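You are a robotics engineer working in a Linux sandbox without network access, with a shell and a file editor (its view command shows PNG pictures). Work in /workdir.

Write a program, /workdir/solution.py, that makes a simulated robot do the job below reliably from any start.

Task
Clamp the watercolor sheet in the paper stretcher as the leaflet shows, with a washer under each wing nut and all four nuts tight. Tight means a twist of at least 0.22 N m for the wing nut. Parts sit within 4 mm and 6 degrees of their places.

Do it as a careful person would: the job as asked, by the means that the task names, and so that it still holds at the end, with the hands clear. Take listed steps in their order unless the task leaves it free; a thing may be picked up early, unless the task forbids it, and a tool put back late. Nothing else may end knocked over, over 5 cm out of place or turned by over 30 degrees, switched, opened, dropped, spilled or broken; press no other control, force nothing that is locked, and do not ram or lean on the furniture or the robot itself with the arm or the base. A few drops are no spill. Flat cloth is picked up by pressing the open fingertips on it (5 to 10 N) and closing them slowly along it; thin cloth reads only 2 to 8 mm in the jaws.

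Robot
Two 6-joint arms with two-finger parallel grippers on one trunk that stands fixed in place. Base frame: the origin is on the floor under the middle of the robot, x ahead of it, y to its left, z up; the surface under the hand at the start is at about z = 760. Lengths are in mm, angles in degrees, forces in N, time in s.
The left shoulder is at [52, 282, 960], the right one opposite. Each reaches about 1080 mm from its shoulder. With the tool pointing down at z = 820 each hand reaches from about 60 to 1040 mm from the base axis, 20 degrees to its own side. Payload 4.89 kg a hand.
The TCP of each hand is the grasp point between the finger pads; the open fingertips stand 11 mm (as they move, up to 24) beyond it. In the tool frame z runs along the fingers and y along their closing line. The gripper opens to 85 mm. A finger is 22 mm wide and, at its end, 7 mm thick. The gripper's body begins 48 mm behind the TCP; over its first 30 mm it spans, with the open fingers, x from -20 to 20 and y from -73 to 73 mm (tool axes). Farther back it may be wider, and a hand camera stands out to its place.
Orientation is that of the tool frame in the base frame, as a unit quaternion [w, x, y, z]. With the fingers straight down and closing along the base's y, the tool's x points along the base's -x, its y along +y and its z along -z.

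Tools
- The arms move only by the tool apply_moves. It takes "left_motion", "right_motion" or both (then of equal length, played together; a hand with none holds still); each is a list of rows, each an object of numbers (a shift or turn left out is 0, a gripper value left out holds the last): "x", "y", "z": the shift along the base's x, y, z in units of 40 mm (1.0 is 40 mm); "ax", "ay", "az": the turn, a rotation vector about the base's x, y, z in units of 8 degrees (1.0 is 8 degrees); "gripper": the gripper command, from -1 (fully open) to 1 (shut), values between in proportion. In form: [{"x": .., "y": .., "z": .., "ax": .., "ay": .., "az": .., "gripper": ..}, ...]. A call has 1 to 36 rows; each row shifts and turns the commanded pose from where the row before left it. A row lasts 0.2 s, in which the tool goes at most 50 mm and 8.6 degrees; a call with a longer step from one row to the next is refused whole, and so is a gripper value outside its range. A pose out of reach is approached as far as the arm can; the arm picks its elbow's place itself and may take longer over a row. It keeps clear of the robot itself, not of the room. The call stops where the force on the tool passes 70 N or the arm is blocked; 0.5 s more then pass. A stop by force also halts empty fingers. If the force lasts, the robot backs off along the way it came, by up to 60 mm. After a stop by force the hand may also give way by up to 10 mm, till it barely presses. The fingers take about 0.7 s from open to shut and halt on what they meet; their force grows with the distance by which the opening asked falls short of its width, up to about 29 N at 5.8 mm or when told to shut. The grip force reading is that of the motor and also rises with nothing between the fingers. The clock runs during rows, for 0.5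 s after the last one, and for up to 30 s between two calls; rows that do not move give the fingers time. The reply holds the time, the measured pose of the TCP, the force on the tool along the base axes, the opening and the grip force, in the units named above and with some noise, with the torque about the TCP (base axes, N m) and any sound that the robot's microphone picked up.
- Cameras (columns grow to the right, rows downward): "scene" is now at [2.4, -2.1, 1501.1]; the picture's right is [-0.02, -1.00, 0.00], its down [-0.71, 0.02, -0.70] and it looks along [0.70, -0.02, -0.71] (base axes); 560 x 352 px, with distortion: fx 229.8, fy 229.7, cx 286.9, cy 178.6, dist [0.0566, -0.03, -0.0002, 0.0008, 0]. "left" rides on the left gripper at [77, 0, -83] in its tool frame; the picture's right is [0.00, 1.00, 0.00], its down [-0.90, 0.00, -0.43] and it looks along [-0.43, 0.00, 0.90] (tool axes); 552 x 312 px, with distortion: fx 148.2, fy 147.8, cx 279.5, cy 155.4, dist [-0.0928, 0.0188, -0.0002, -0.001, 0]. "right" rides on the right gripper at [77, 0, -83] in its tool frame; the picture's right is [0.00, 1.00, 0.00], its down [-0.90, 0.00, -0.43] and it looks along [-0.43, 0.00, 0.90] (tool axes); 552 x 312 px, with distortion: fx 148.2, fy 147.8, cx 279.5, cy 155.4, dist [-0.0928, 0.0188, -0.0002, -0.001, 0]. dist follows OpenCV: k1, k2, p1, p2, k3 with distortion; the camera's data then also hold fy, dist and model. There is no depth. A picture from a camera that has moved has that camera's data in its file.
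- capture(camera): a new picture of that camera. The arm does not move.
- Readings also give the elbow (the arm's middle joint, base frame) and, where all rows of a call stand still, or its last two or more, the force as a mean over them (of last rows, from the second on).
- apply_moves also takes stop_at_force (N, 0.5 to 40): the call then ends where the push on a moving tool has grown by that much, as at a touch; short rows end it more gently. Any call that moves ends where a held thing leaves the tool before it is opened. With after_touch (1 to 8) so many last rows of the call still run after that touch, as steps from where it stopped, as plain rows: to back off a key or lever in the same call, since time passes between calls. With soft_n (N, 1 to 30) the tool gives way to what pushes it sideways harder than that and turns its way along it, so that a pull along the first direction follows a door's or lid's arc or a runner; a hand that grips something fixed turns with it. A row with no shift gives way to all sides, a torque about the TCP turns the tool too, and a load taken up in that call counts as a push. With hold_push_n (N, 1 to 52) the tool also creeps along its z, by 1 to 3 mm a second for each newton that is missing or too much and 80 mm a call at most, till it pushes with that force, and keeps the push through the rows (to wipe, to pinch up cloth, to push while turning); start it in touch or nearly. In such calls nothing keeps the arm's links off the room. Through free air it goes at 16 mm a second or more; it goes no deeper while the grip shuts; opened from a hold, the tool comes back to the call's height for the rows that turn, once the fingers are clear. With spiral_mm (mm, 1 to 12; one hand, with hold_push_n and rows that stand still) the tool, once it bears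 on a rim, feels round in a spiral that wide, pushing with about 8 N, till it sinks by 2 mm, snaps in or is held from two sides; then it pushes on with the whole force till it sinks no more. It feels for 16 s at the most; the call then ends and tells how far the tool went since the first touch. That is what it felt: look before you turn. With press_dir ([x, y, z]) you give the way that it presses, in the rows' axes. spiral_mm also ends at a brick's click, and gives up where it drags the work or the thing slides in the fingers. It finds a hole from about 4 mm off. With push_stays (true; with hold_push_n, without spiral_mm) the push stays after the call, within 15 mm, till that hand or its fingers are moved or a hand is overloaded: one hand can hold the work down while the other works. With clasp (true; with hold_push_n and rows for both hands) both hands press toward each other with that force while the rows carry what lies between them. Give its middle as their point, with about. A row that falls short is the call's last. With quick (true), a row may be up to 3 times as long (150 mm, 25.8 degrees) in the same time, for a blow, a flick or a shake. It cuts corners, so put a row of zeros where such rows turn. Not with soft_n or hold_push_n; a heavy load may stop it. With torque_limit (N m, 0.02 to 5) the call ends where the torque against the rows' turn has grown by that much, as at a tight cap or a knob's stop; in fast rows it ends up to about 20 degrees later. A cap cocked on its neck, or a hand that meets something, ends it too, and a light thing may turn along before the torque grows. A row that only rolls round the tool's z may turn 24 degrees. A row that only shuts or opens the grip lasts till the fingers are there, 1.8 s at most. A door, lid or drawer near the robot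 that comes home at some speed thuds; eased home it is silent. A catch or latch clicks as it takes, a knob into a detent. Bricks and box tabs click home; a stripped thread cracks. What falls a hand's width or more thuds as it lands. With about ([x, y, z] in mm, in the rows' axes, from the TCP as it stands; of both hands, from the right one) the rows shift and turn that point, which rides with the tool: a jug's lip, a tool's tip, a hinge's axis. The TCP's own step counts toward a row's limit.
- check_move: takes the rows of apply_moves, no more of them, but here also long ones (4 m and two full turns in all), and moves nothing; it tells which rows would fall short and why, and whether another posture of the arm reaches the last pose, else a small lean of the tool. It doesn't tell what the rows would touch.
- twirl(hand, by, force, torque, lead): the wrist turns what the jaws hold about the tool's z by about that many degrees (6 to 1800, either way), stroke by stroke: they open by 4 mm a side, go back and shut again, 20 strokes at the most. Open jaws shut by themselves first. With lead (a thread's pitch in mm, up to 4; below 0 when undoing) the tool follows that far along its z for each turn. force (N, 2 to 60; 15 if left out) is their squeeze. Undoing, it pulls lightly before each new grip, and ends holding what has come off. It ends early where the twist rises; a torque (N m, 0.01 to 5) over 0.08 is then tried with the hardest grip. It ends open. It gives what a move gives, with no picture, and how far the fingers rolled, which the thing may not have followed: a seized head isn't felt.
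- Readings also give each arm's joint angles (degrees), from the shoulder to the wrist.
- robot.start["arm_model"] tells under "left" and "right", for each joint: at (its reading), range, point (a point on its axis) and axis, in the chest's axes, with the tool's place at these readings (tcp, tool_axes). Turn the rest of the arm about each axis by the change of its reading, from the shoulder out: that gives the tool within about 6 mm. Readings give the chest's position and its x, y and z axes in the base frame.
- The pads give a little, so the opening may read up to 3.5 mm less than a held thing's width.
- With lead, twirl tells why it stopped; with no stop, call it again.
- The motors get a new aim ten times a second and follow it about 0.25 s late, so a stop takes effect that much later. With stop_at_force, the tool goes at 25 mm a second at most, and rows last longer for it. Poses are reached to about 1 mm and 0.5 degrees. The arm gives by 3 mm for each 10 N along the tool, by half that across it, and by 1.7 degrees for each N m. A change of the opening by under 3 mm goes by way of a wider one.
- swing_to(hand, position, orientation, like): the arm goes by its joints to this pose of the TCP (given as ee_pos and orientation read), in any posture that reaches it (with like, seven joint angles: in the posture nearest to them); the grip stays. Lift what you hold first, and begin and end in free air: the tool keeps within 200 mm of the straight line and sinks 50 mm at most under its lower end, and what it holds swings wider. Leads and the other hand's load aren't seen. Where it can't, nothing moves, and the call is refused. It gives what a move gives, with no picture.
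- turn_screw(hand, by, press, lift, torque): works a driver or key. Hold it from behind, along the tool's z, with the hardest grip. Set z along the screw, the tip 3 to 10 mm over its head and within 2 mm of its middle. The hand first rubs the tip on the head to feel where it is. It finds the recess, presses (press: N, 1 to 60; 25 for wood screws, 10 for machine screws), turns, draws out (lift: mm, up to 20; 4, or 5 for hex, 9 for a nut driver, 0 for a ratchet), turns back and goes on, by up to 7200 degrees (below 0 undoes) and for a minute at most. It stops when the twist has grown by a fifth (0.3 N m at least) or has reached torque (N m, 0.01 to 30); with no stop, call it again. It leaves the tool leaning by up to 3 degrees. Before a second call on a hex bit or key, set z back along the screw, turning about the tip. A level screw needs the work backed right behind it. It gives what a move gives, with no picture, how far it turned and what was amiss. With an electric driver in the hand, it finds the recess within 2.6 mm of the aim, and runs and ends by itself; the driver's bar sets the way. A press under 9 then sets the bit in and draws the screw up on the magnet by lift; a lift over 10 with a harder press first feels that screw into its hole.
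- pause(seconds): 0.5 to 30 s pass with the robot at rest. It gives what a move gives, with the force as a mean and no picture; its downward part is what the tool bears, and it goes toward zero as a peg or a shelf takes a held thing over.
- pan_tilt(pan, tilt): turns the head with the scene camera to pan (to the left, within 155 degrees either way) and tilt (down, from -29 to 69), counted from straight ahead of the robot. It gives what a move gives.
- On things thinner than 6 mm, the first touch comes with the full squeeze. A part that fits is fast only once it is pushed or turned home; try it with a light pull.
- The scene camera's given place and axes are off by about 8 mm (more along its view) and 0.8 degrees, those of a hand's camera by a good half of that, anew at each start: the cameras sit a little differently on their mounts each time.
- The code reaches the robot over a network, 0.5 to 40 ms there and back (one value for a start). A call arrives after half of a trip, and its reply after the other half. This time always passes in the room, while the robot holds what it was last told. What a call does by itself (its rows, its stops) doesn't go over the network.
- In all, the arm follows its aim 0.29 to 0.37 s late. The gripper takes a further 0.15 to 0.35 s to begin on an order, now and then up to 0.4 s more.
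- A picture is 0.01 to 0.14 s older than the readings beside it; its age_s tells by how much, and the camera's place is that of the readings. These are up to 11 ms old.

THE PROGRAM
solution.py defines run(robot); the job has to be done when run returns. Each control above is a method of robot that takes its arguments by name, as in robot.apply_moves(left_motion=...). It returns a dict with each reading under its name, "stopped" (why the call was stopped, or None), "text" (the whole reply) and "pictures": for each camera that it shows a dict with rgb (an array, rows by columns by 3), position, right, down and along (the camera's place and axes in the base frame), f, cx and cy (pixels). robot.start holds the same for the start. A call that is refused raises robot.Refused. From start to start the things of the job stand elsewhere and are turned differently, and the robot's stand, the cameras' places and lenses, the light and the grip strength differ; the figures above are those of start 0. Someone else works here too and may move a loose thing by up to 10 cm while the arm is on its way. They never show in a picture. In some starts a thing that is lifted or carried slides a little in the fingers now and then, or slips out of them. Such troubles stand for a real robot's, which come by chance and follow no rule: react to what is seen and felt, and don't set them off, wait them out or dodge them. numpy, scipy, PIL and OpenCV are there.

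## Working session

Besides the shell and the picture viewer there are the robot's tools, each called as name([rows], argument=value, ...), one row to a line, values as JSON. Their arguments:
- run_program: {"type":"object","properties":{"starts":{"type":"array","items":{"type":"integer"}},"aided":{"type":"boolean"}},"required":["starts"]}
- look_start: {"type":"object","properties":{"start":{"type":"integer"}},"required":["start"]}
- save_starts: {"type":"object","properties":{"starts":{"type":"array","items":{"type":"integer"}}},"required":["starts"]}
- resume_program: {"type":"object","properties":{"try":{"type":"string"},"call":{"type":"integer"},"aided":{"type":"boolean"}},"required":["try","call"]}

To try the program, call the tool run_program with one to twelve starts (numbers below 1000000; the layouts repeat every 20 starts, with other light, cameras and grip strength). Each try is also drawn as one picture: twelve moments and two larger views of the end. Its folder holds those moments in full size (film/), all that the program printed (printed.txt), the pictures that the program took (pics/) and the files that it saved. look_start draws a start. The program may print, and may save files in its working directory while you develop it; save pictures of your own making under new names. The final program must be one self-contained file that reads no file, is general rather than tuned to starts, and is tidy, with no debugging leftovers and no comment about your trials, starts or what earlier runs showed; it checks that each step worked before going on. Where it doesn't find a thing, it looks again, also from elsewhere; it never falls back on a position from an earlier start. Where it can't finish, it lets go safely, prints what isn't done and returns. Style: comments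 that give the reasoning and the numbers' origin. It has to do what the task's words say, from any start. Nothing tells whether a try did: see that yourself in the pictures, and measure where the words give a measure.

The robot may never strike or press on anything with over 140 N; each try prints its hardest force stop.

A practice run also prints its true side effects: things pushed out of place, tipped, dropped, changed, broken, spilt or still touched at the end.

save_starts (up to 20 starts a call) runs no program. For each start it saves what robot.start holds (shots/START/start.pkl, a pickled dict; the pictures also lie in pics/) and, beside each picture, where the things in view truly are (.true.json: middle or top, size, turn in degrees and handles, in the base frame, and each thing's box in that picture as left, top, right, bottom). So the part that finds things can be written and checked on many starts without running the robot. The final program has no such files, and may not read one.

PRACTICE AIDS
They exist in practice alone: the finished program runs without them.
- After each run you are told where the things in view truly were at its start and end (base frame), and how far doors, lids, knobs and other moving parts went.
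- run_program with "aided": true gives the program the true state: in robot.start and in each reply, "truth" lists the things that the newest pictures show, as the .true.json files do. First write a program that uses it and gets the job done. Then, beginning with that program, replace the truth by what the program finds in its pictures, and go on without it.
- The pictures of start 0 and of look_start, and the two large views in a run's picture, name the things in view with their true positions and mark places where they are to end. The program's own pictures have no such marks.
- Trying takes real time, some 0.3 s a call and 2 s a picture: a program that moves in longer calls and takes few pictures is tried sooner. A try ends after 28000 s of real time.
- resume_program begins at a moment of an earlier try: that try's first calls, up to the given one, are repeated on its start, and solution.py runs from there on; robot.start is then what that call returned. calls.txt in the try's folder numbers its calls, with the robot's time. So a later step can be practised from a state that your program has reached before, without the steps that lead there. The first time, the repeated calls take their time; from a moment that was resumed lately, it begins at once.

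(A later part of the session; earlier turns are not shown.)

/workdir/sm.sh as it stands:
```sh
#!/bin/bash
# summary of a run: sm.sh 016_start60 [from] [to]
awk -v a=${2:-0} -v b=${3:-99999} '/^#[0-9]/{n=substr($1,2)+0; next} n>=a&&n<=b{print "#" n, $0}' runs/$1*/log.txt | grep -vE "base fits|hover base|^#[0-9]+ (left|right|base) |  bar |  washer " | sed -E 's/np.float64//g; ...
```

run_program(starts=[190,199,200,207,209,211,214,218,216,217])

```text
start 190: the program ran to its end; ended at 1298 s after 721 calls; force stops 0; side effects: none; picture: runs/024_start190/film.png
truly, at the start (base frame, mm): paper stretcher middle [612.0, 62.0, 784.0], turned -179.0 degrees; watercolor sheet middle [674.0, 395.0, 785.0], turned -90.0 degrees; short lap bar middle [532.0, -140.0, 783.0], turned -87.0 degrees; long lap bar middle [647.0, -205.0, 781.0], turned 87.0 degrees; short lap bar middle [589.0, -137.0, 783.0], turned -87.0 degrees; long lap bar middle [711.0, -172.0, 783.0], turned -87.0 degrees; nylon washer middle [554.0, 486.0, 777.0], turned -90.0 degrees; nylon washer middle [553.0, 426.0, 777.0], turned -90.0 degrees; nylon washer middle [553.0, 366.0, 777.0], turned -90.0 degrees; nylon washer middle [553.0, 306.0, 777.0], turned -90.0 degrees; wing nut middle [549.0, -386.0, 770.0], turned 35.0 degrees; wing nut middle [524.0, -311.0, 778.0], turned -133.0 degrees; wing nut middle [708.0, -324.0, 778.0], turned -69.0 degrees; wing nut middle [601.0, -397.0, 770.0], turned -38.0 degrees; stretcher bar board middle [625.0, -191.0, 768.0], turned -87.0 degrees; paper rest board middle [638.0, 395.0, 772.0], turned -90.0 degrees
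truly, at the end (base frame, mm): paper stretcher middle [616.0, 65.0, 784.0], turned -178.0 degrees; watercolor sheet middle [615.0, 67.0, 781.0], turned -178.0 degrees; short lap bar middle [708.0, 68.0, 788.0], turned -88.0 degrees; long lap bar middle [614.0, 127.0, 788.0], turned 2.0 degrees; short lap bar middle [524.0, 63.0, 788.0], turned -88.0 degrees; long lap bar middle [618.0, 4.0, 788.0], turned 2.0 degrees; nylon washer middle [710.0, 8.0, 798.0], turned -82.0 degrees; nylon washer middle [525.0, 2.0, 798.0], turned -89.0 degrees; nylon washer middle [706.0, 129.0, 798.0], turned -88.0 degrees; nylon washer middle [522.0, 123.0, 798.0], turned -96.0 degrees; wing nut middle [522.0, 124.0, 810.0], turned 89.0 degrees; wing nut middle [706.0, 129.0, 810.0], turned -116.0 degrees; wing nut middle [526.0, 2.0, 810.0], turned 64.0 degrees; wing nut middle [710.0, 7.0, 810.0], turned 88.0 degrees; stretcher bar board middle [625.0, -191.0, 768.0], turned -87.0 degrees; paper rest board middle [638.0, 396.0, 772.0], turned -90.0 degrees
truly, parts that move: watercolour set lid turns from 0 (shut) to 184 (open) degrees: -0 at the start, -0 to -0 on the way, -0 at the end
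#189 SETBACK the long bar is not in its place
#359 SETBACK the washer is not in its place
#719 Done: the sheet is clamped and all four wing nuts are tight.

start 199: the program ran to its end; ended at 1368 s after 791 calls; force stops 0; side effects: none; picture: runs/024_start199/film.png
truly, at the start (base frame, mm): paper stretcher middle [653.0, -57.0, 784.0], turned -90.0 degrees; watercolor sheet middle [666.0, 257.0, 785.0], turned -91.0 degrees; short lap bar middle [540.0, -348.0, 783.0], turned 85.0 degrees; long lap bar middle [658.0, -335.0, 783.0], turned -90.0 degrees; short lap bar middle [595.0, -295.0, 783.0], turned -90.0 degrees; long lap bar middle [741.0, -438.0, 779.0], turned 106.0 degrees; nylon washer middle [547.0, 348.0, 777.0], turned -91.0 degrees; nylon washer middle [546.0, 288.0, 777.0], turned -91.0 degrees; nylon washer middle [545.0, 228.0, 777.0], turned -91.0 degrees; nylon washer middle [544.0, 168.0, 777.0], turned -91.0 degrees; wing nut middle [488.0, -247.0, 770.0], turned 43.0 degrees; wing nut middle [622.0, -574.0, 770.0], turned -52.0 degrees; wing nut middle [503.0, -95.0, 770.0], turned -8.0 degrees; wing nut middle [538.0, -473.0, 778.0], turned -6.0 degrees; paper rest board middle [630.0, 257.0, 772.0], turned -91.0 degrees; stretcher bar board middle [628.0, -350.0, 768.0], turned -90.0 degrees
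truly, at the end (base frame, mm): paper stretcher middle [658.0, -47.0, 784.0], turned -104.0 degrees; watercolor sheet middle [658.0, -46.0, 781.0], turned -104.0 degrees; short lap bar middle [680.0, 43.0, 788.0], turned -14.0 degrees; long lap bar middle [599.0, -31.0, 788.0], turned -104.0 degrees; short lap bar middle [636.0, -136.0, 788.0], turned 166.0 degrees; long lap bar middle [717.0, -61.0, 788.0], turned 76.0 degrees; nylon washer middle [741.0, 28.0, 798.0], turned -112.0 degrees; nylon washer middle [700.0, -151.0, 798.0], turned -103.0 degrees; nylon washer middle [611.0, 59.0, 798.0], turned -104.0 degrees; nylon washer middle [566.0, -119.0, 798.0], turned -106.0 degrees; wing nut middle [577.0, -122.0, 810.0], turned 60.0 degrees; wing nut middle [620.0, 57.0, 810.0], turned -3.0 degrees; wing nut middle [739.0, 28.0, 810.0], turned 47.0 degrees; wing nut middle [695.0, -150.0, 810.0], turned -33.0 degrees; stretcher bar board middle [628.0, -349.0, 768.0], turned -90.0 degrees; paper rest board middle [630.0, 258.0, 772.0], turned -91.0 degrees
truly, parts that move: watercolour set lid turns from 0 (shut) to 184 (open) degrees: -0 at the start, -0 to -0 on the way, -0 at the end
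#789 Done: the sheet is clamped and all four wing nuts are tight.

start 200: the program ran to its end; ended at 1258 s after 745 calls; force stops 0; side effects: none; picture: runs/024_start200/film.png
truly, at the start (base frame, mm): paper stretcher middle [709.0, 85.0, 784.0], turned -100.0 degrees; watercolor sheet middle [770.0, 394.0, 785.0], turned -92.0 degrees; short lap bar middle [638.0, -145.0, 783.0], turned -90.0 degrees; long lap bar middle [758.0, -185.0, 783.0], turned -90.0 degrees; short lap bar middle [695.0, -145.0, 783.0], turned -90.0 degrees; long lap bar middle [815.0, -185.0, 783.0], turned -90.0 degrees; nylon washer middle [652.0, 487.0, 777.0], turned -92.0 degrees; nylon washer middle [650.0, 427.0, 777.0], turned -92.0 degrees; nylon washer middle [648.0, 367.0, 777.0], turned -92.0 degrees; nylon washer middle [646.0, 307.0, 777.0], turned -92.0 degrees; wing nut middle [782.0, -396.0, 770.0], turned -62.0 degrees; wing nut middle [587.0, -340.0, 770.0], turned 68.0 degrees; wing nut middle [679.0, -411.0, 770.0], turned 56.0 degrees; wing nut middle [779.0, -335.0, 778.0], turned -70.0 degrees; stretcher bar board middle [728.0, -200.0, 768.0], turned -90.0 degrees; paper rest board middle [734.0, 395.0, 772.0], turned -92.0 degrees
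truly, at the end (base frame, mm): paper stretcher middle [710.0, 82.0, 784.0], turned -105.0 degrees; watercolor sheet middle [710.0, 84.0, 781.0], turned -105.0 degrees; short lap bar middle [733.0, 171.0, 788.0], turned -15.0 degrees; long lap bar middle [769.0, 66.0, 788.0], turned -105.0 degrees; short lap bar middle [686.0, -6.0, 788.0], turned 165.0 degrees; long lap bar middle [650.0, 98.0, 788.0], turned -105.0 degrees; nylon washer middle [628.0, 9.0, 798.0], turned -122.0 degrees; nylon washer middle [793.0, 156.0, 798.0], turned -101.0 degrees; nylon washer middle [745.0, -22.0, 798.0], turned -99.0 degrees; nylon washer middle [674.0, 186.0, 798.0], turned -99.0 degrees; wing nut middle [792.0, 156.0, 810.0], turned 47.0 degrees; wing nut middle [627.0, 8.0, 810.0], turned 72.0 degrees; wing nut middle [745.0, -22.0, 810.0], turned 44.0 degrees; wing nut middle [674.0, 186.0, 810.0], turned 71.0 degrees; stretcher bar board middle [728.0, -200.0, 768.0], turned -90.0 degrees; empty half pan middle [945.0, -385.0, 767.0], turned -108.0 degrees
truly, parts that move: watercolour set lid turns from 0 (shut) to 184 (open) degrees: -0 at the start, -0 to -0 on the way, -0 at the end
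#185 SETBACK the long bar has slipped out of the fingers
#743 Done: the sheet is clamped and all four wing nuts are tight.

start 207: the program ran to its end; ended at 1380 s after 776 calls; force stops 0; side effects: none; picture: runs/024_start207/film.png
truly, at the start (base frame, mm): paper stretcher middle [605.0, -100.0, 784.0], turned -90.0 degrees; watercolor sheet middle [623.0, 194.0, 785.0], turned -91.0 degrees; short lap bar middle [487.0, -275.0, 778.0], turned -88.0 degrees; long lap bar middle [608.0, -385.0, 783.0], turned -90.0 degrees; short lap bar middle [545.0, -345.0, 783.0], turned -90.0 degrees; long lap bar middle [665.0, -385.0, 783.0], turned -90.0 degrees; nylon washer middle [503.0, 286.0, 777.0], turned -91.0 degrees; nylon washer middle [502.0, 227.0, 777.0], turned -91.0 degrees; nylon washer middle [501.0, 167.0, 777.0], turned -91.0 degrees; nylon washer middle [500.0, 107.0, 777.0], turned -91.0 degrees; wing nut middle [533.0, -447.0, 778.0], turned 14.0 degrees; wing nut middle [488.0, -649.0, 770.0], turned 26.0 degrees; wing nut middle [598.0, -535.0, 778.0], turned 171.0 degrees; wing nut middle [461.0, -576.0, 770.0], turned -23.0 degrees; stretcher bar board middle [578.0, -400.0, 768.0], turned -90.0 degrees; empty half pan middle [795.0, -585.0, 767.0], turned -108.0 degrees
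truly, at the end (base frame, mm): paper stretcher middle [592.0, -93.0, 784.0], turned -94.0 degrees; watercolor sheet middle [593.0, -94.0, 781.0], turned -94.0 degrees; short lap bar middle [586.0, -185.0, 788.0], turned 176.0 degrees; long lap bar middle [531.0, -88.0, 788.0], turned -94.0 degrees; short lap bar middle [599.0, -1.0, 788.0], turned -4.0 degrees; long lap bar middle [653.0, -97.0, 788.0], turned -94.0 degrees; nylon washer middle [525.0, -181.0, 798.0], turned -101.0 degrees; nylon washer middle [660.0, -6.0, 798.0], turned -96.0 degrees; nylon washer middle [647.0, -190.0, 798.0], turned -89.0 degrees; nylon washer middle [538.0, 3.0, 798.0], turned -95.0 degrees; wing nut middle [646.0, -189.0, 810.0], turned 43.0 degrees; wing nut middle [538.0, 3.0, 810.0], turned 59.0 degrees; wing nut middle [524.0, -181.0, 810.0], turned -103.0 degrees; wing nut middle [659.0, -6.0, 810.0], turned -93.0 degrees; stretcher bar board middle [587.0, -392.0, 768.0], turned -89.0 degrees; paper rest board middle [586.0, 195.0, 772.0], turned -91.0 degrees
truly, parts that move: watercolour set lid turns from 0 (shut) to 184 (open) degrees: -0 at the start, -0 to -0 on the way, -0 at the end
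#163 SETBACK the long bar has slipped out of the fingers
#542 SETBACK the wing nut has slipped out of the fingers
#572 SETBACK the fingers did not get hold of the wing nut
#774 Done: the sheet is clamped and all four wing nuts are tight.

start 209: the program ran to its end; ended at 1241 s after 697 calls; force stops 0; side effects: none; picture: runs/024_start209/film.png
truly, at the start (base frame, mm): paper stretcher middle [631.0, -26.0, 784.0], turned -89.0 degrees; watercolor sheet middle [664.0, 250.0, 785.0], turned -90.0 degrees; short lap bar middle [506.0, -273.0, 777.0], turned -72.0 degrees; long lap bar middle [658.0, -335.0, 783.0], turned -90.0 degrees; short lap bar middle [677.0, -198.0, 771.0], turned 1.0 degrees; long lap bar middle [734.0, -436.0, 775.0], turned -110.0 degrees; nylon washer middle [543.0, 340.0, 777.0], turned -90.0 degrees; nylon washer middle [543.0, 280.0, 777.0], turned -90.0 degrees; nylon washer middle [543.0, 220.0, 777.0], turned -90.0 degrees; nylon washer middle [543.0, 160.0, 777.0], turned -90.0 degrees; wing nut middle [658.0, -529.0, 770.0], turned -73.0 degrees; wing nut middle [487.0, -447.0, 770.0], turned 44.0 degrees; wing nut middle [548.0, -466.0, 778.0], turned -83.0 degrees; wing nut middle [607.0, -555.0, 770.0], turned -115.0 degrees; stretcher bar board middle [628.0, -350.0, 768.0], turned -90.0 degrees; paper rest board middle [628.0, 250.0, 772.0], turned -90.0 degrees
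truly, at the end (base frame, mm): paper stretcher middle [629.0, -31.0, 784.0], turned -94.0 degrees; watercolor sheet middle [629.0, -32.0, 781.0], turned -94.0 degrees; short lap bar middle [637.0, 60.0, 788.0], turned -4.0 degrees; long lap bar middle [569.0, -27.0, 788.0], turned -94.0 degrees; short lap bar middle [623.0, -123.0, 788.0], turned -4.0 degrees; long lap bar middle [691.0, -36.0, 788.0], turned -94.0 degrees; nylon washer middle [697.0, 56.0, 798.0], turned -95.0 degrees; nylon washer middle [561.0, -119.0, 798.0], turned -90.0 degrees; nylon washer middle [575.0, 65.0, 798.0], turned -95.0 degrees; nylon washer middle [683.0, -127.0, 798.0], turned -95.0 degrees; wing nut middle [575.0, 65.0, 810.0], turned 59.0 degrees; wing nut middle [697.0, 56.0, 810.0], turned 90.0 degrees; wing nut middle [683.0, -127.0, 810.0], turned 48.0 degrees; wing nut middle [562.0, -119.0, 810.0], turned -100.0 degrees; stretcher bar board middle [628.0, -350.0, 768.0], turned -90.0 degrees; paper rest board middle [628.0, 251.0, 772.0], turned -90.0 degrees
truly, parts that move: watercolour set lid turns from 0 (shut) to 184 (open) degrees: -0 at the start, -0 to -0 on the way, -0 at the end
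#499 SETBACK the wing nut has been moved
#695 Done: the sheet is clamped and all four wing nuts are tight.

start 211: the program ran to its end; ended at 1236 s after 729 calls; force stops 0; side effects: none; picture: runs/024_start211/film.png
truly, at the start (base frame, mm): paper stretcher middle [634.0, -26.0, 784.0], turned -90.0 degrees; watercolor sheet middle [664.0, 250.0, 785.0], turned -90.0 degrees; short lap bar middle [538.0, -295.0, 783.0], turned -90.0 degrees; long lap bar middle [658.0, -335.0, 783.0], turned -90.0 degrees; short lap bar middle [595.0, -295.0, 783.0], turned -90.0 degrees; long lap bar middle [735.0, -417.0, 780.0], turned -102.0 degrees; nylon washer middle [543.0, 340.0, 777.0], turned -90.0 degrees; nylon washer middle [543.0, 280.0, 777.0], turned -90.0 degrees; nylon washer middle [543.0, 220.0, 777.0], turned -90.0 degrees; nylon washer middle [543.0, 160.0, 777.0], turned -90.0 degrees; wing nut middle [726.0, -248.0, 778.0], turned -4.0 degrees; wing nut middle [600.0, -533.0, 770.0], turned 166.0 degrees; wing nut middle [621.0, -481.0, 778.0], turned 29.0 degrees; wing nut middle [662.0, -196.0, 770.0], turned -168.0 degrees; stretcher bar board middle [628.0, -350.0, 768.0], turned -90.0 degrees; paper rest board middle [628.0, 250.0, 772.0], turned -90.0 degrees
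truly, at the end (base frame, mm): paper stretcher middle [628.0, -21.0, 784.0], turned -90.0 degrees; watercolor sheet middle [628.0, -20.0, 781.0], turned -90.0 degrees; short lap bar middle [627.0, 72.0, 788.0], turned -180.0 degrees; long lap bar middle [689.0, -20.0, 788.0], turned -90.0 degrees; short lap bar middle [627.0, -113.0, 788.0], turned 180.0 degrees; long lap bar middle [566.0, -21.0, 788.0], turned -90.0 degrees; nylon washer middle [566.0, -113.0, 798.0], turned -92.0 degrees; nylon washer middle [688.0, 71.0, 798.0], turned -93.0 degrees; nylon washer middle [688.0, -113.0, 798.0], turned -95.0 degrees; nylon washer middle [567.0, 71.0, 798.0], turned -94.0 degrees; wing nut middle [567.0, -113.0, 810.0], turned 83.0 degrees; wing nut middle [689.0, 71.0, 810.0], turned -92.0 degrees; wing nut middle [689.0, -113.0, 810.0], turned 49.0 degrees; wing nut middle [567.0, 71.0, 810.0], turned -119.0 degrees; stretcher bar board middle [628.0, -350.0, 768.0], turned -90.0 degrees; paper rest board middle [628.0, 250.0, 772.0], turned -90.0 degrees
truly, parts that move: watercolour set lid turns from 0 (shut) to 184 (open) degrees: -0 at the start, -0 to -0 on the way, -0 at the end
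#727 Done: the sheet is clamped and all four wing nuts are tight.

start 214: the program ran to its end; ended at 1365 s after 783 calls; force stops 0; side effects: none; picture: runs/024_start214/film.png
truly, at the start (base frame, mm): paper stretcher middle [750.0, 79.0, 784.0], turned -90.0 degrees; watercolor sheet middle [764.0, 400.0, 785.0], turned -92.0 degrees; short lap bar middle [598.0, -62.0, 771.0], turned 90.0 degrees; long lap bar middle [758.0, -185.0, 783.0], turned -90.0 degrees; short lap bar middle [681.0, -409.0, 767.0], turned -5.0 degrees; long lap bar middle [815.0, -185.0, 783.0], turned -90.0 degrees; nylon washer middle [646.0, 493.0, 777.0], turned -92.0 degrees; nylon washer middle [644.0, 433.0, 777.0], turned -92.0 degrees; nylon washer middle [642.0, 373.0, 777.0], turned -92.0 degrees; nylon washer middle [641.0, 313.0, 777.0], turned -92.0 degrees; wing nut middle [681.0, -231.0, 778.0], turned 135.0 degrees; wing nut middle [677.0, -324.0, 778.0], turned 123.0 degrees; wing nut middle [627.0, -367.0, 767.0], turned 6.0 degrees; wing nut middle [764.0, -319.0, 778.0], turned 7.0 degrees; paper rest board middle [728.0, 401.0, 772.0], turned -92.0 degrees; stretcher bar board middle [728.0, -200.0, 768.0], turned -90.0 degrees
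truly, at the end (base frame, mm): paper stretcher middle [753.0, 84.0, 784.0], turned -91.0 degrees; watercolor sheet middle [753.0, 85.0, 781.0], turned -91.0 degrees; short lap bar middle [751.0, -8.0, 788.0], turned -1.0 degrees; long lap bar middle [814.0, 83.0, 788.0], turned -92.0 degrees; short lap bar middle [755.0, 176.0, 788.0], turned -1.0 degrees; long lap bar middle [692.0, 86.0, 788.0], turned -91.0 degrees; nylon washer middle [687.0, -6.0, 798.0], turned -94.0 degrees; nylon washer middle [816.0, 175.0, 798.0], turned -93.0 degrees; nylon washer middle [812.0, -9.0, 798.0], turned -99.0 degrees; nylon washer middle [692.0, 177.0, 798.0], turned -93.0 degrees; wing nut middle [812.0, -9.0, 810.0], turned 4.0 degrees; wing nut middle [694.0, 178.0, 810.0], turned -162.0 degrees; wing nut middle [816.0, 175.0, 810.0], turned 56.0 degrees; wing nut middle [690.0, -6.0, 810.0], turned 90.0 degrees; stretcher bar board middle [729.0, -196.0, 768.0], turned -90.0 degrees; empty half pan middle [945.0, -385.0, 767.0], turned -108.0 degrees
truly, parts that move: watercolour set lid turns from 0 (shut) to 184 (open) degrees: -0 at the start, -0 to -0 on the way, -0 at the end
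#131 SETBACK the right hand was stopped: stopped in row 3 (right hand): the held thing left the tool; the commanded
#510 SETBACK the right hand was stopped: stopped in row 18 (right hand): the held thing left the tool; the commande
#781 Done: the sheet is clamped and all four wing nuts are tight.

start 218: the program ran to its end; ended at 1278 s after 733 calls; force stops 0; side effects: none; picture: runs/024_start218/film.png
truly, at the start (base frame, mm): paper stretcher middle [726.0, -8.0, 784.0], turned -101.0 degrees; watercolor sheet middle [765.0, 301.0, 785.0], turned -91.0 degrees; short lap bar middle [754.0, -458.0, 771.0], turned 7.0 degrees; long lap bar middle [758.0, -285.0, 783.0], turned -90.0 degrees; short lap bar middle [657.0, -238.0, 779.0], turned 158.0 degrees; long lap bar middle [815.0, -285.0, 783.0], turned -90.0 degrees; nylon washer middle [646.0, 393.0, 777.0], turned -91.0 degrees; nylon washer middle [645.0, 333.0, 777.0], turned -91.0 degrees; nylon washer middle [644.0, 273.0, 777.0], turned -91.0 degrees; nylon washer middle [643.0, 213.0, 777.0], turned -91.0 degrees; wing nut middle [639.0, -524.0, 770.0], turned -64.0 degrees; wing nut middle [583.0, -354.0, 770.0], turned 68.0 degrees; wing nut middle [646.0, -333.0, 778.0], turned 105.0 degrees; wing nut middle [647.0, -436.0, 778.0], turned -114.0 degrees; stretcher bar board middle [728.0, -300.0, 768.0], turned -90.0 degrees; watercolour set lid middle [984.0, -375.0, 779.0], turned to -0.0 degrees (shut 0.0, open 184.0)
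truly, at the end (base frame, mm): paper stretcher middle [726.0, -5.0, 784.0], turned -103.0 degrees; watercolor sheet middle [726.0, -4.0, 781.0], turned -103.0 degrees; short lap bar middle [747.0, 85.0, 788.0], turned -14.0 degrees; long lap bar middle [666.0, 9.0, 788.0], turned -104.0 degrees; short lap bar middle [705.0, -95.0, 788.0], turned 167.0 degrees; long lap bar middle [786.0, -19.0, 788.0], turned -103.0 degrees; nylon washer middle [806.0, 71.0, 798.0], turned -134.0 degrees; nylon washer middle [764.0, -109.0, 798.0], turned -93.0 degrees; nylon washer middle [645.0, -81.0, 798.0], turned -94.0 degrees; nylon washer middle [688.0, 99.0, 798.0], turned -94.0 degrees; wing nut middle [806.0, 70.0, 810.0], turned 86.0 degrees; wing nut middle [645.0, -81.0, 810.0], turned 78.0 degrees; wing nut middle [764.0, -109.0, 810.0], turned -139.0 degrees; wing nut middle [688.0, 98.0, 810.0], turned -118.0 degrees; stretcher bar board middle [728.0, -300.0, 768.0], turned -90.0 degrees; paper rest board middle [729.0, 303.0, 772.0], turned -91.0 degrees
truly, parts that move: watercolour set lid turns from 0 (shut) to 184 (open) degrees: -0 at the start, -0 to -0 on the way, -0 at the end
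#731 Done: the sheet is clamped and all four wing nuts are tight.

start 216: the program ran to its end; ended at 948 s after 622 calls; force stops 0; side effects: none; picture: runs/024_start216/film.png
truly, at the start (base frame, mm): paper stretcher middle [688.0, 12.0, 784.0], turned -87.0 degrees; watercolor sheet middle [714.0, 300.0, 785.0], turned -90.0 degrees; short lap bar middle [551.0, -218.0, 772.0], turned 90.0 degrees; long lap bar middle [708.0, -285.0, 783.0], turned -90.0 degrees; short lap bar middle [640.0, -308.0, 783.0], turned 98.0 degrees; long lap bar middle [765.0, -285.0, 783.0], turned -90.0 degrees; nylon washer middle [593.0, 390.0, 777.0], turned -90.0 degrees; nylon washer middle [593.0, 330.0, 777.0], turned -90.0 degrees; nylon washer middle [593.0, 270.0, 777.0], turned -90.0 degrees; nylon washer middle [593.0, 210.0, 777.0], turned -90.0 degrees; wing nut middle [540.0, -382.0, 767.0], turned -80.0 degrees; wing nut middle [702.0, -457.0, 770.0], turned -64.0 degrees; wing nut middle [567.0, -428.0, 778.0], turned 16.0 degrees; wing nut middle [647.0, -496.0, 770.0], turned -167.0 degrees; paper rest board middle [678.0, 300.0, 772.0], turned -90.0 degrees; stretcher bar board middle [678.0, -300.0, 768.0], turned -90.0 degrees
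truly, at the end (base frame, mm): paper stretcher middle [688.0, 11.0, 784.0], turned -86.0 degrees; watercolor sheet middle [689.0, 13.0, 781.0], turned -87.0 degrees; short lap bar middle [683.0, 104.0, 788.0], turned -176.0 degrees; long lap bar middle [627.0, 8.0, 788.0], turned -87.0 degrees; short lap bar middle [694.0, -81.0, 788.0], turned -176.0 degrees; long lap bar middle [750.0, 15.0, 788.0], turned -86.0 degrees; nylon washer middle [744.0, 107.0, 798.0], turned -90.0 degrees; nylon washer middle [755.0, -77.0, 798.0], turned -89.0 degrees; nylon washer middle [622.0, 99.0, 798.0], turned -58.0 degrees; wing nut middle [540.0, -382.0, 767.0], turned -80.0 degrees; wing nut middle [702.0, -457.0, 770.0], turned -64.0 degrees; wing nut middle [567.0, -428.0, 778.0], turned 16.0 degrees; wing nut middle [647.0, -496.0, 770.0], turned -167.0 degrees; stretcher bar board middle [678.0, -300.0, 768.0], turned -90.0 degrees; paper rest board middle [678.0, 300.0, 772.0], turned -90.0 degrees; empty half pan middle [895.0, -485.0, 767.0], turned -108.0 degrees
truly, parts that move: watercolour set lid turns from 0 (shut) to 184 (open) degrees: -0 at the start, -0 to -0 on the way, -0 at the end
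#106 SETBACK the right hand was stopped: stopped in row 10 (right hand): the held thing left the tool; the commande
#127 SETBACK the right hand was stopped: stopped in row 8 (right hand): the held thing left the tool; the commanded
#163 SETBACK the short bar has rolled over
#305 SETBACK the washer has slipped out of the fingers
#330 SETBACK the left hand was stopped: stopped in row 7 (left hand): the held thing left the tool; the commanded p
#465 SETBACK the fingers did not get hold of the washer
#483 SETBACK the fingers did not get hold of the washer
#495 SETBACK the washer has been moved
#512 SETBACK the fingers did not get hold of the washer
#531 SETBACK the fingers did not get hold of the washer
#547 SETBACK the fingers did not get hold of the washer
#570 SETBACK the right hand was stopped: stopped in row 3 (right hand): the force on the tool changed by as much as
#590 SETBACK the fingers did not get hold of the washer
#602 SETBACK the washer has been moved
#619 SETBACK the fingers did not get hold of the washer
#621 Not done: a washer and what follows (the fingers did not get hold of the washer).

start 217: the program ran to its end; ended at 1142 s after 655 calls; force stops 0; side effects: none; picture: runs/024_start217/film.png
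truly, at the start (base frame, mm): paper stretcher middle [698.0, 51.0, 784.0], turned -89.0 degrees; watercolor sheet middle [714.0, 350.0, 785.0], turned -90.0 degrees; short lap bar middle [549.0, -160.0, 772.0], turned -92.0 degrees; long lap bar middle [708.0, -235.0, 783.0], turned -90.0 degrees; short lap bar middle [645.0, -195.0, 783.0], turned -90.0 degrees; long lap bar middle [765.0, -235.0, 783.0], turned -90.0 degrees; nylon washer middle [593.0, 440.0, 777.0], turned -90.0 degrees; nylon washer middle [593.0, 380.0, 777.0], turned -90.0 degrees; nylon washer middle [593.0, 320.0, 777.0], turned -90.0 degrees; nylon washer middle [593.0, 260.0, 777.0], turned -90.0 degrees; wing nut middle [654.0, -465.0, 770.0], turned -93.0 degrees; wing nut middle [708.0, -461.0, 770.0], turned -26.0 degrees; wing nut middle [688.0, -370.0, 778.0], turned -20.0 degrees; wing nut middle [532.0, -297.0, 767.0], turned -85.0 degrees; paper rest board middle [678.0, 350.0, 772.0], turned -90.0 degrees; stretcher bar board middle [678.0, -250.0, 768.0], turned -90.0 degrees
truly, at the end (base frame, mm): paper stretcher middle [694.0, 50.0, 784.0], turned -90.0 degrees; watercolor sheet middle [693.0, 50.0, 781.0], turned -90.0 degrees; short lap bar middle [692.0, -43.0, 788.0], turned 180.0 degrees; long lap bar middle [754.0, 49.0, 788.0], turned -91.0 degrees; short lap bar middle [694.0, 142.0, 788.0], turned 180.0 degrees; long lap bar middle [632.0, 49.0, 788.0], turned -90.0 degrees; nylon washer middle [755.0, 141.0, 798.0], turned -92.0 degrees; nylon washer middle [754.0, -42.0, 798.0], turned -90.0 degrees; nylon washer middle [634.0, 142.0, 798.0], turned -91.0 degrees; nylon washer middle [632.0, -42.0, 798.0], turned -94.0 degrees; wing nut middle [633.0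, 142.0, 810.0], turned -113.0 degrees; wing nut middle [755.0, 141.0, 810.0], turned 91.0 degrees; wing nut middle [754.0, -43.0, 810.0], turned 54.0 degrees; wing nut middle [632.0, -42.0, 810.0], turned -90.0 degrees; stretcher bar board middle [678.0, -250.0, 768.0], turned -90.0 degrees; paper rest board middle [678.0, 350.0, 772.0], turned -90.0 degrees
truly, parts that move: watercolour set lid turns from 0 (shut) to 184 (open) degrees: -0 at the start, -0 to -0 on the way, -0 at the end
#653 Done: the sheet is clamped and all four wing nuts are tight.
```

```bash
cd /workdir; cat t39b.out | cut -c1-170 | grep -v "021_start149"; ls runs/024_start199 | grep -v pkl; ls runs/024_start199/film; ./sm.sh 024_start199 270 800 150 | grep -E "==|SEATED|CHECK|NUT|TWIST|DEPTH|SPIRAL"
```

```text
019_start102 112 long guess [ 780. -305. 777.] old (([ 778.8, -306.6, 779. ]), 6.2) new (([ 779.7, -306.3, 777.4]), 7, 0.75, 0.47)
019_start102 200 long guess [ 779. -322. 781.] old None new (([ 777.4, -322.6, 777.3]), 6, 0.73, 0.1)
019_start102 240 long guess [ 781. -308. 772.] old None new (([ 777.1, -306.9, 778.8]), 7, 0.78, 0.27)
019_start117 103 short guess [ 549. -159. 772.] old (([ 547.5, -158.9, 773. ]), 36.7) new (([ 547.9, -158.9, 771.6]), 24, 0.82, 0.94)
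019_start117 120 short guess [ 548. -159. 773.] old (([ 554.7, -158.6, 774.4]), 42.8) new (([ 554.7, -158.7, 775.2]), 14, 0.65, 0.47)
020_start129 166 long guess [ 731. -149. 783.] old None new (([ 732.2, -155.6, 773.2]), 176, 0.57, 0.51)
020_start129 188 long guess [ 725. -158. 780.] old (([ 729.7, -164. , 773.8]), 4.0) new (([ 732.7, -156.3, 772. ]), 174, 0.56, 0.86)
020_start129 199 long guess [ 730. -164. 774.] old (([ 729.8, -164.1, 773.7]), 4.1) new (([ 732.3, -155.8, 773.1]), 176, 0.59, 0.73)
020_start129 215 long guess [ 730. -164. 774.] old (([ 729.9, -164.6, 773.3]), 2.2) new (([ 732.5, -156. , 772.8]), 178, 0.6, 0.89)
020_start133 176 long guess [ 817. -203. 778.] old None new (([ 815.2, -199. , 784.6]), 6, 0.59, 0.25)
021_start140 195 short guess [716. 87. 854.] old None new (([712.6, 67.5, 785.6]), 0, 0.62, 0.02)
021_start140 208 short guess [ 814. -153. 787.] old (([ 815.8, -154.6, 783.4]), 180.0) new None
021_start158 286 long guess [792. -9. 785.] old (([790.6, -7. , 793.5]), 51.9) new (([789.1, -13.7, 793.2]), 6, 0.68, 0.09)
023_start194 508 long guess [625. 56. 782.] old (([624.4, 56.7, 782.7]), 11.9) new None
242 same

real	24m19.392s
user	27m15.182s
sys	0m4.399s
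calls.txt
film
film.png
log.txt
pics
printed.txt
solution.py
00_0s.png
01_63s.png
02_100s.png
03_172s.png
04_239s.png
05_331s.png
06_457s.png
07_628s.png
08_817s.png
09_1009s.png
10_1186s.png
11_1368s.png
#271 SEATED 1.4 [-1.2 2.9 5.8]
#275 CHECK washer 0.76 [0.19 -0.34 0.] True
#275 == a washer
#297 DEPTH washer 6.0 off [-0.57 -0.4]
#299 SEATED 1.0 [-2.1 1.5 7.]
#303 CHECK washer 0.65 [-0.5 -1.03 0.] True
#303 == a washer
#328 DEPTH washer 6.6 off [-0.43 -0.38]
#330 SEATED 1.6 [-0.6 0.8 3.8]
#334 CHECK washer 0.68 [-0.36 -1.05 0.] True
#334 == a washer
#358 DEPTH washer 5.7 off [-0.45 -0.03]
#360 SEATED 1.0 [-0.8 0.5 4.4]
#364 CHECK washer 0.9 [0.06 0.14 0.] True
#364 == a wing nut
#398 DEPTH wing nut -0.1 off [0.44 -0.34]
#399 SPIRAL 1.0 [-0.03 0.03]
#446 TWIST [0. -0.16 0.15 0.18 0.21 0.23 0.2 0.18 0.24 0.27 0.37 0.37] 3.8 [594.4 33.7 834.9]
#450 NUT [-4. 2.12 -0.94]
#450 == a wing nut
#484 DEPTH wing nut 1.3 off [0.28 0.74]
#529 TWIST [0. -0.17 0.15 0.17 0.21 0.25 0.3 0.3 0.39 0.38] 3.7 [712.9 -147.5 837.3]
#533 NUT [-2.14 -0.44 1.46]
#533 == a wing nut
#559 DEPTH wing nut -0.1 off [0.1 0.37]
#560 SPIRAL 0.9 [-1.14 -1.85]
#603 TWIST [0. -0.04 0.08 0.1 0.16 0.21 0.3 0.42] 3.4 [713.7 38.1 835.]
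#607 NUT [-1.79 1.79 -0.84]
#607 == a wing nut
#634 DEPTH wing nut 0.0 off [-0.68 0.25]
#635 SPIRAL 1.3 [-0.72 -1.31]
#677 TWIST [0. -0.08 0.07 0.1 0.18 0.33 0.32] 3.7 [589.9 -140.1 838.3]
#681 NUT [-4.82 -0.22 2.46]
#681 == the check of a wing nut
#709 TWIST [0. 0.18 0.26 0.19 0.29 0.23 0.17 0.22 0.21 0.22 0.27 0.22 0.18 0.29 0.22 0.2 0.26 0.27 0.3 0.29 0.28 0.3 0.33 0.36] 3.7 [598.6 47.8 835.6]
#710 == the check of a wing nut
#745 TWIST [0. 0.15 0.18 0.31 0.23 0.21 0.24 0.21 0.25 0.24 0.28 0.28 0.23 0.22 0.23 0.29 0.25 0.26 0.19 0.28 0.25 0.3 0.37 0.3 0.35 0.32] 3.7 [701.2 
#746 == the check of a wing nut
#769 TWIST [0. -0.02 0.12 0.1 0.13 0.16 0.13 0.13 0.17 0.21 0.24 0.21 0.21 0.23 0.28 0.38 0.33] 3.5 [731.5 38.8 836.6]
#770 == the check of a wing nut
#788 TWIST [0. 0.12 -0.01 0.05 0.11 0.09 0.15 0.17 0.18 0.25 0.28 0.44] 3.6 [578. -118.7 836.2]
```

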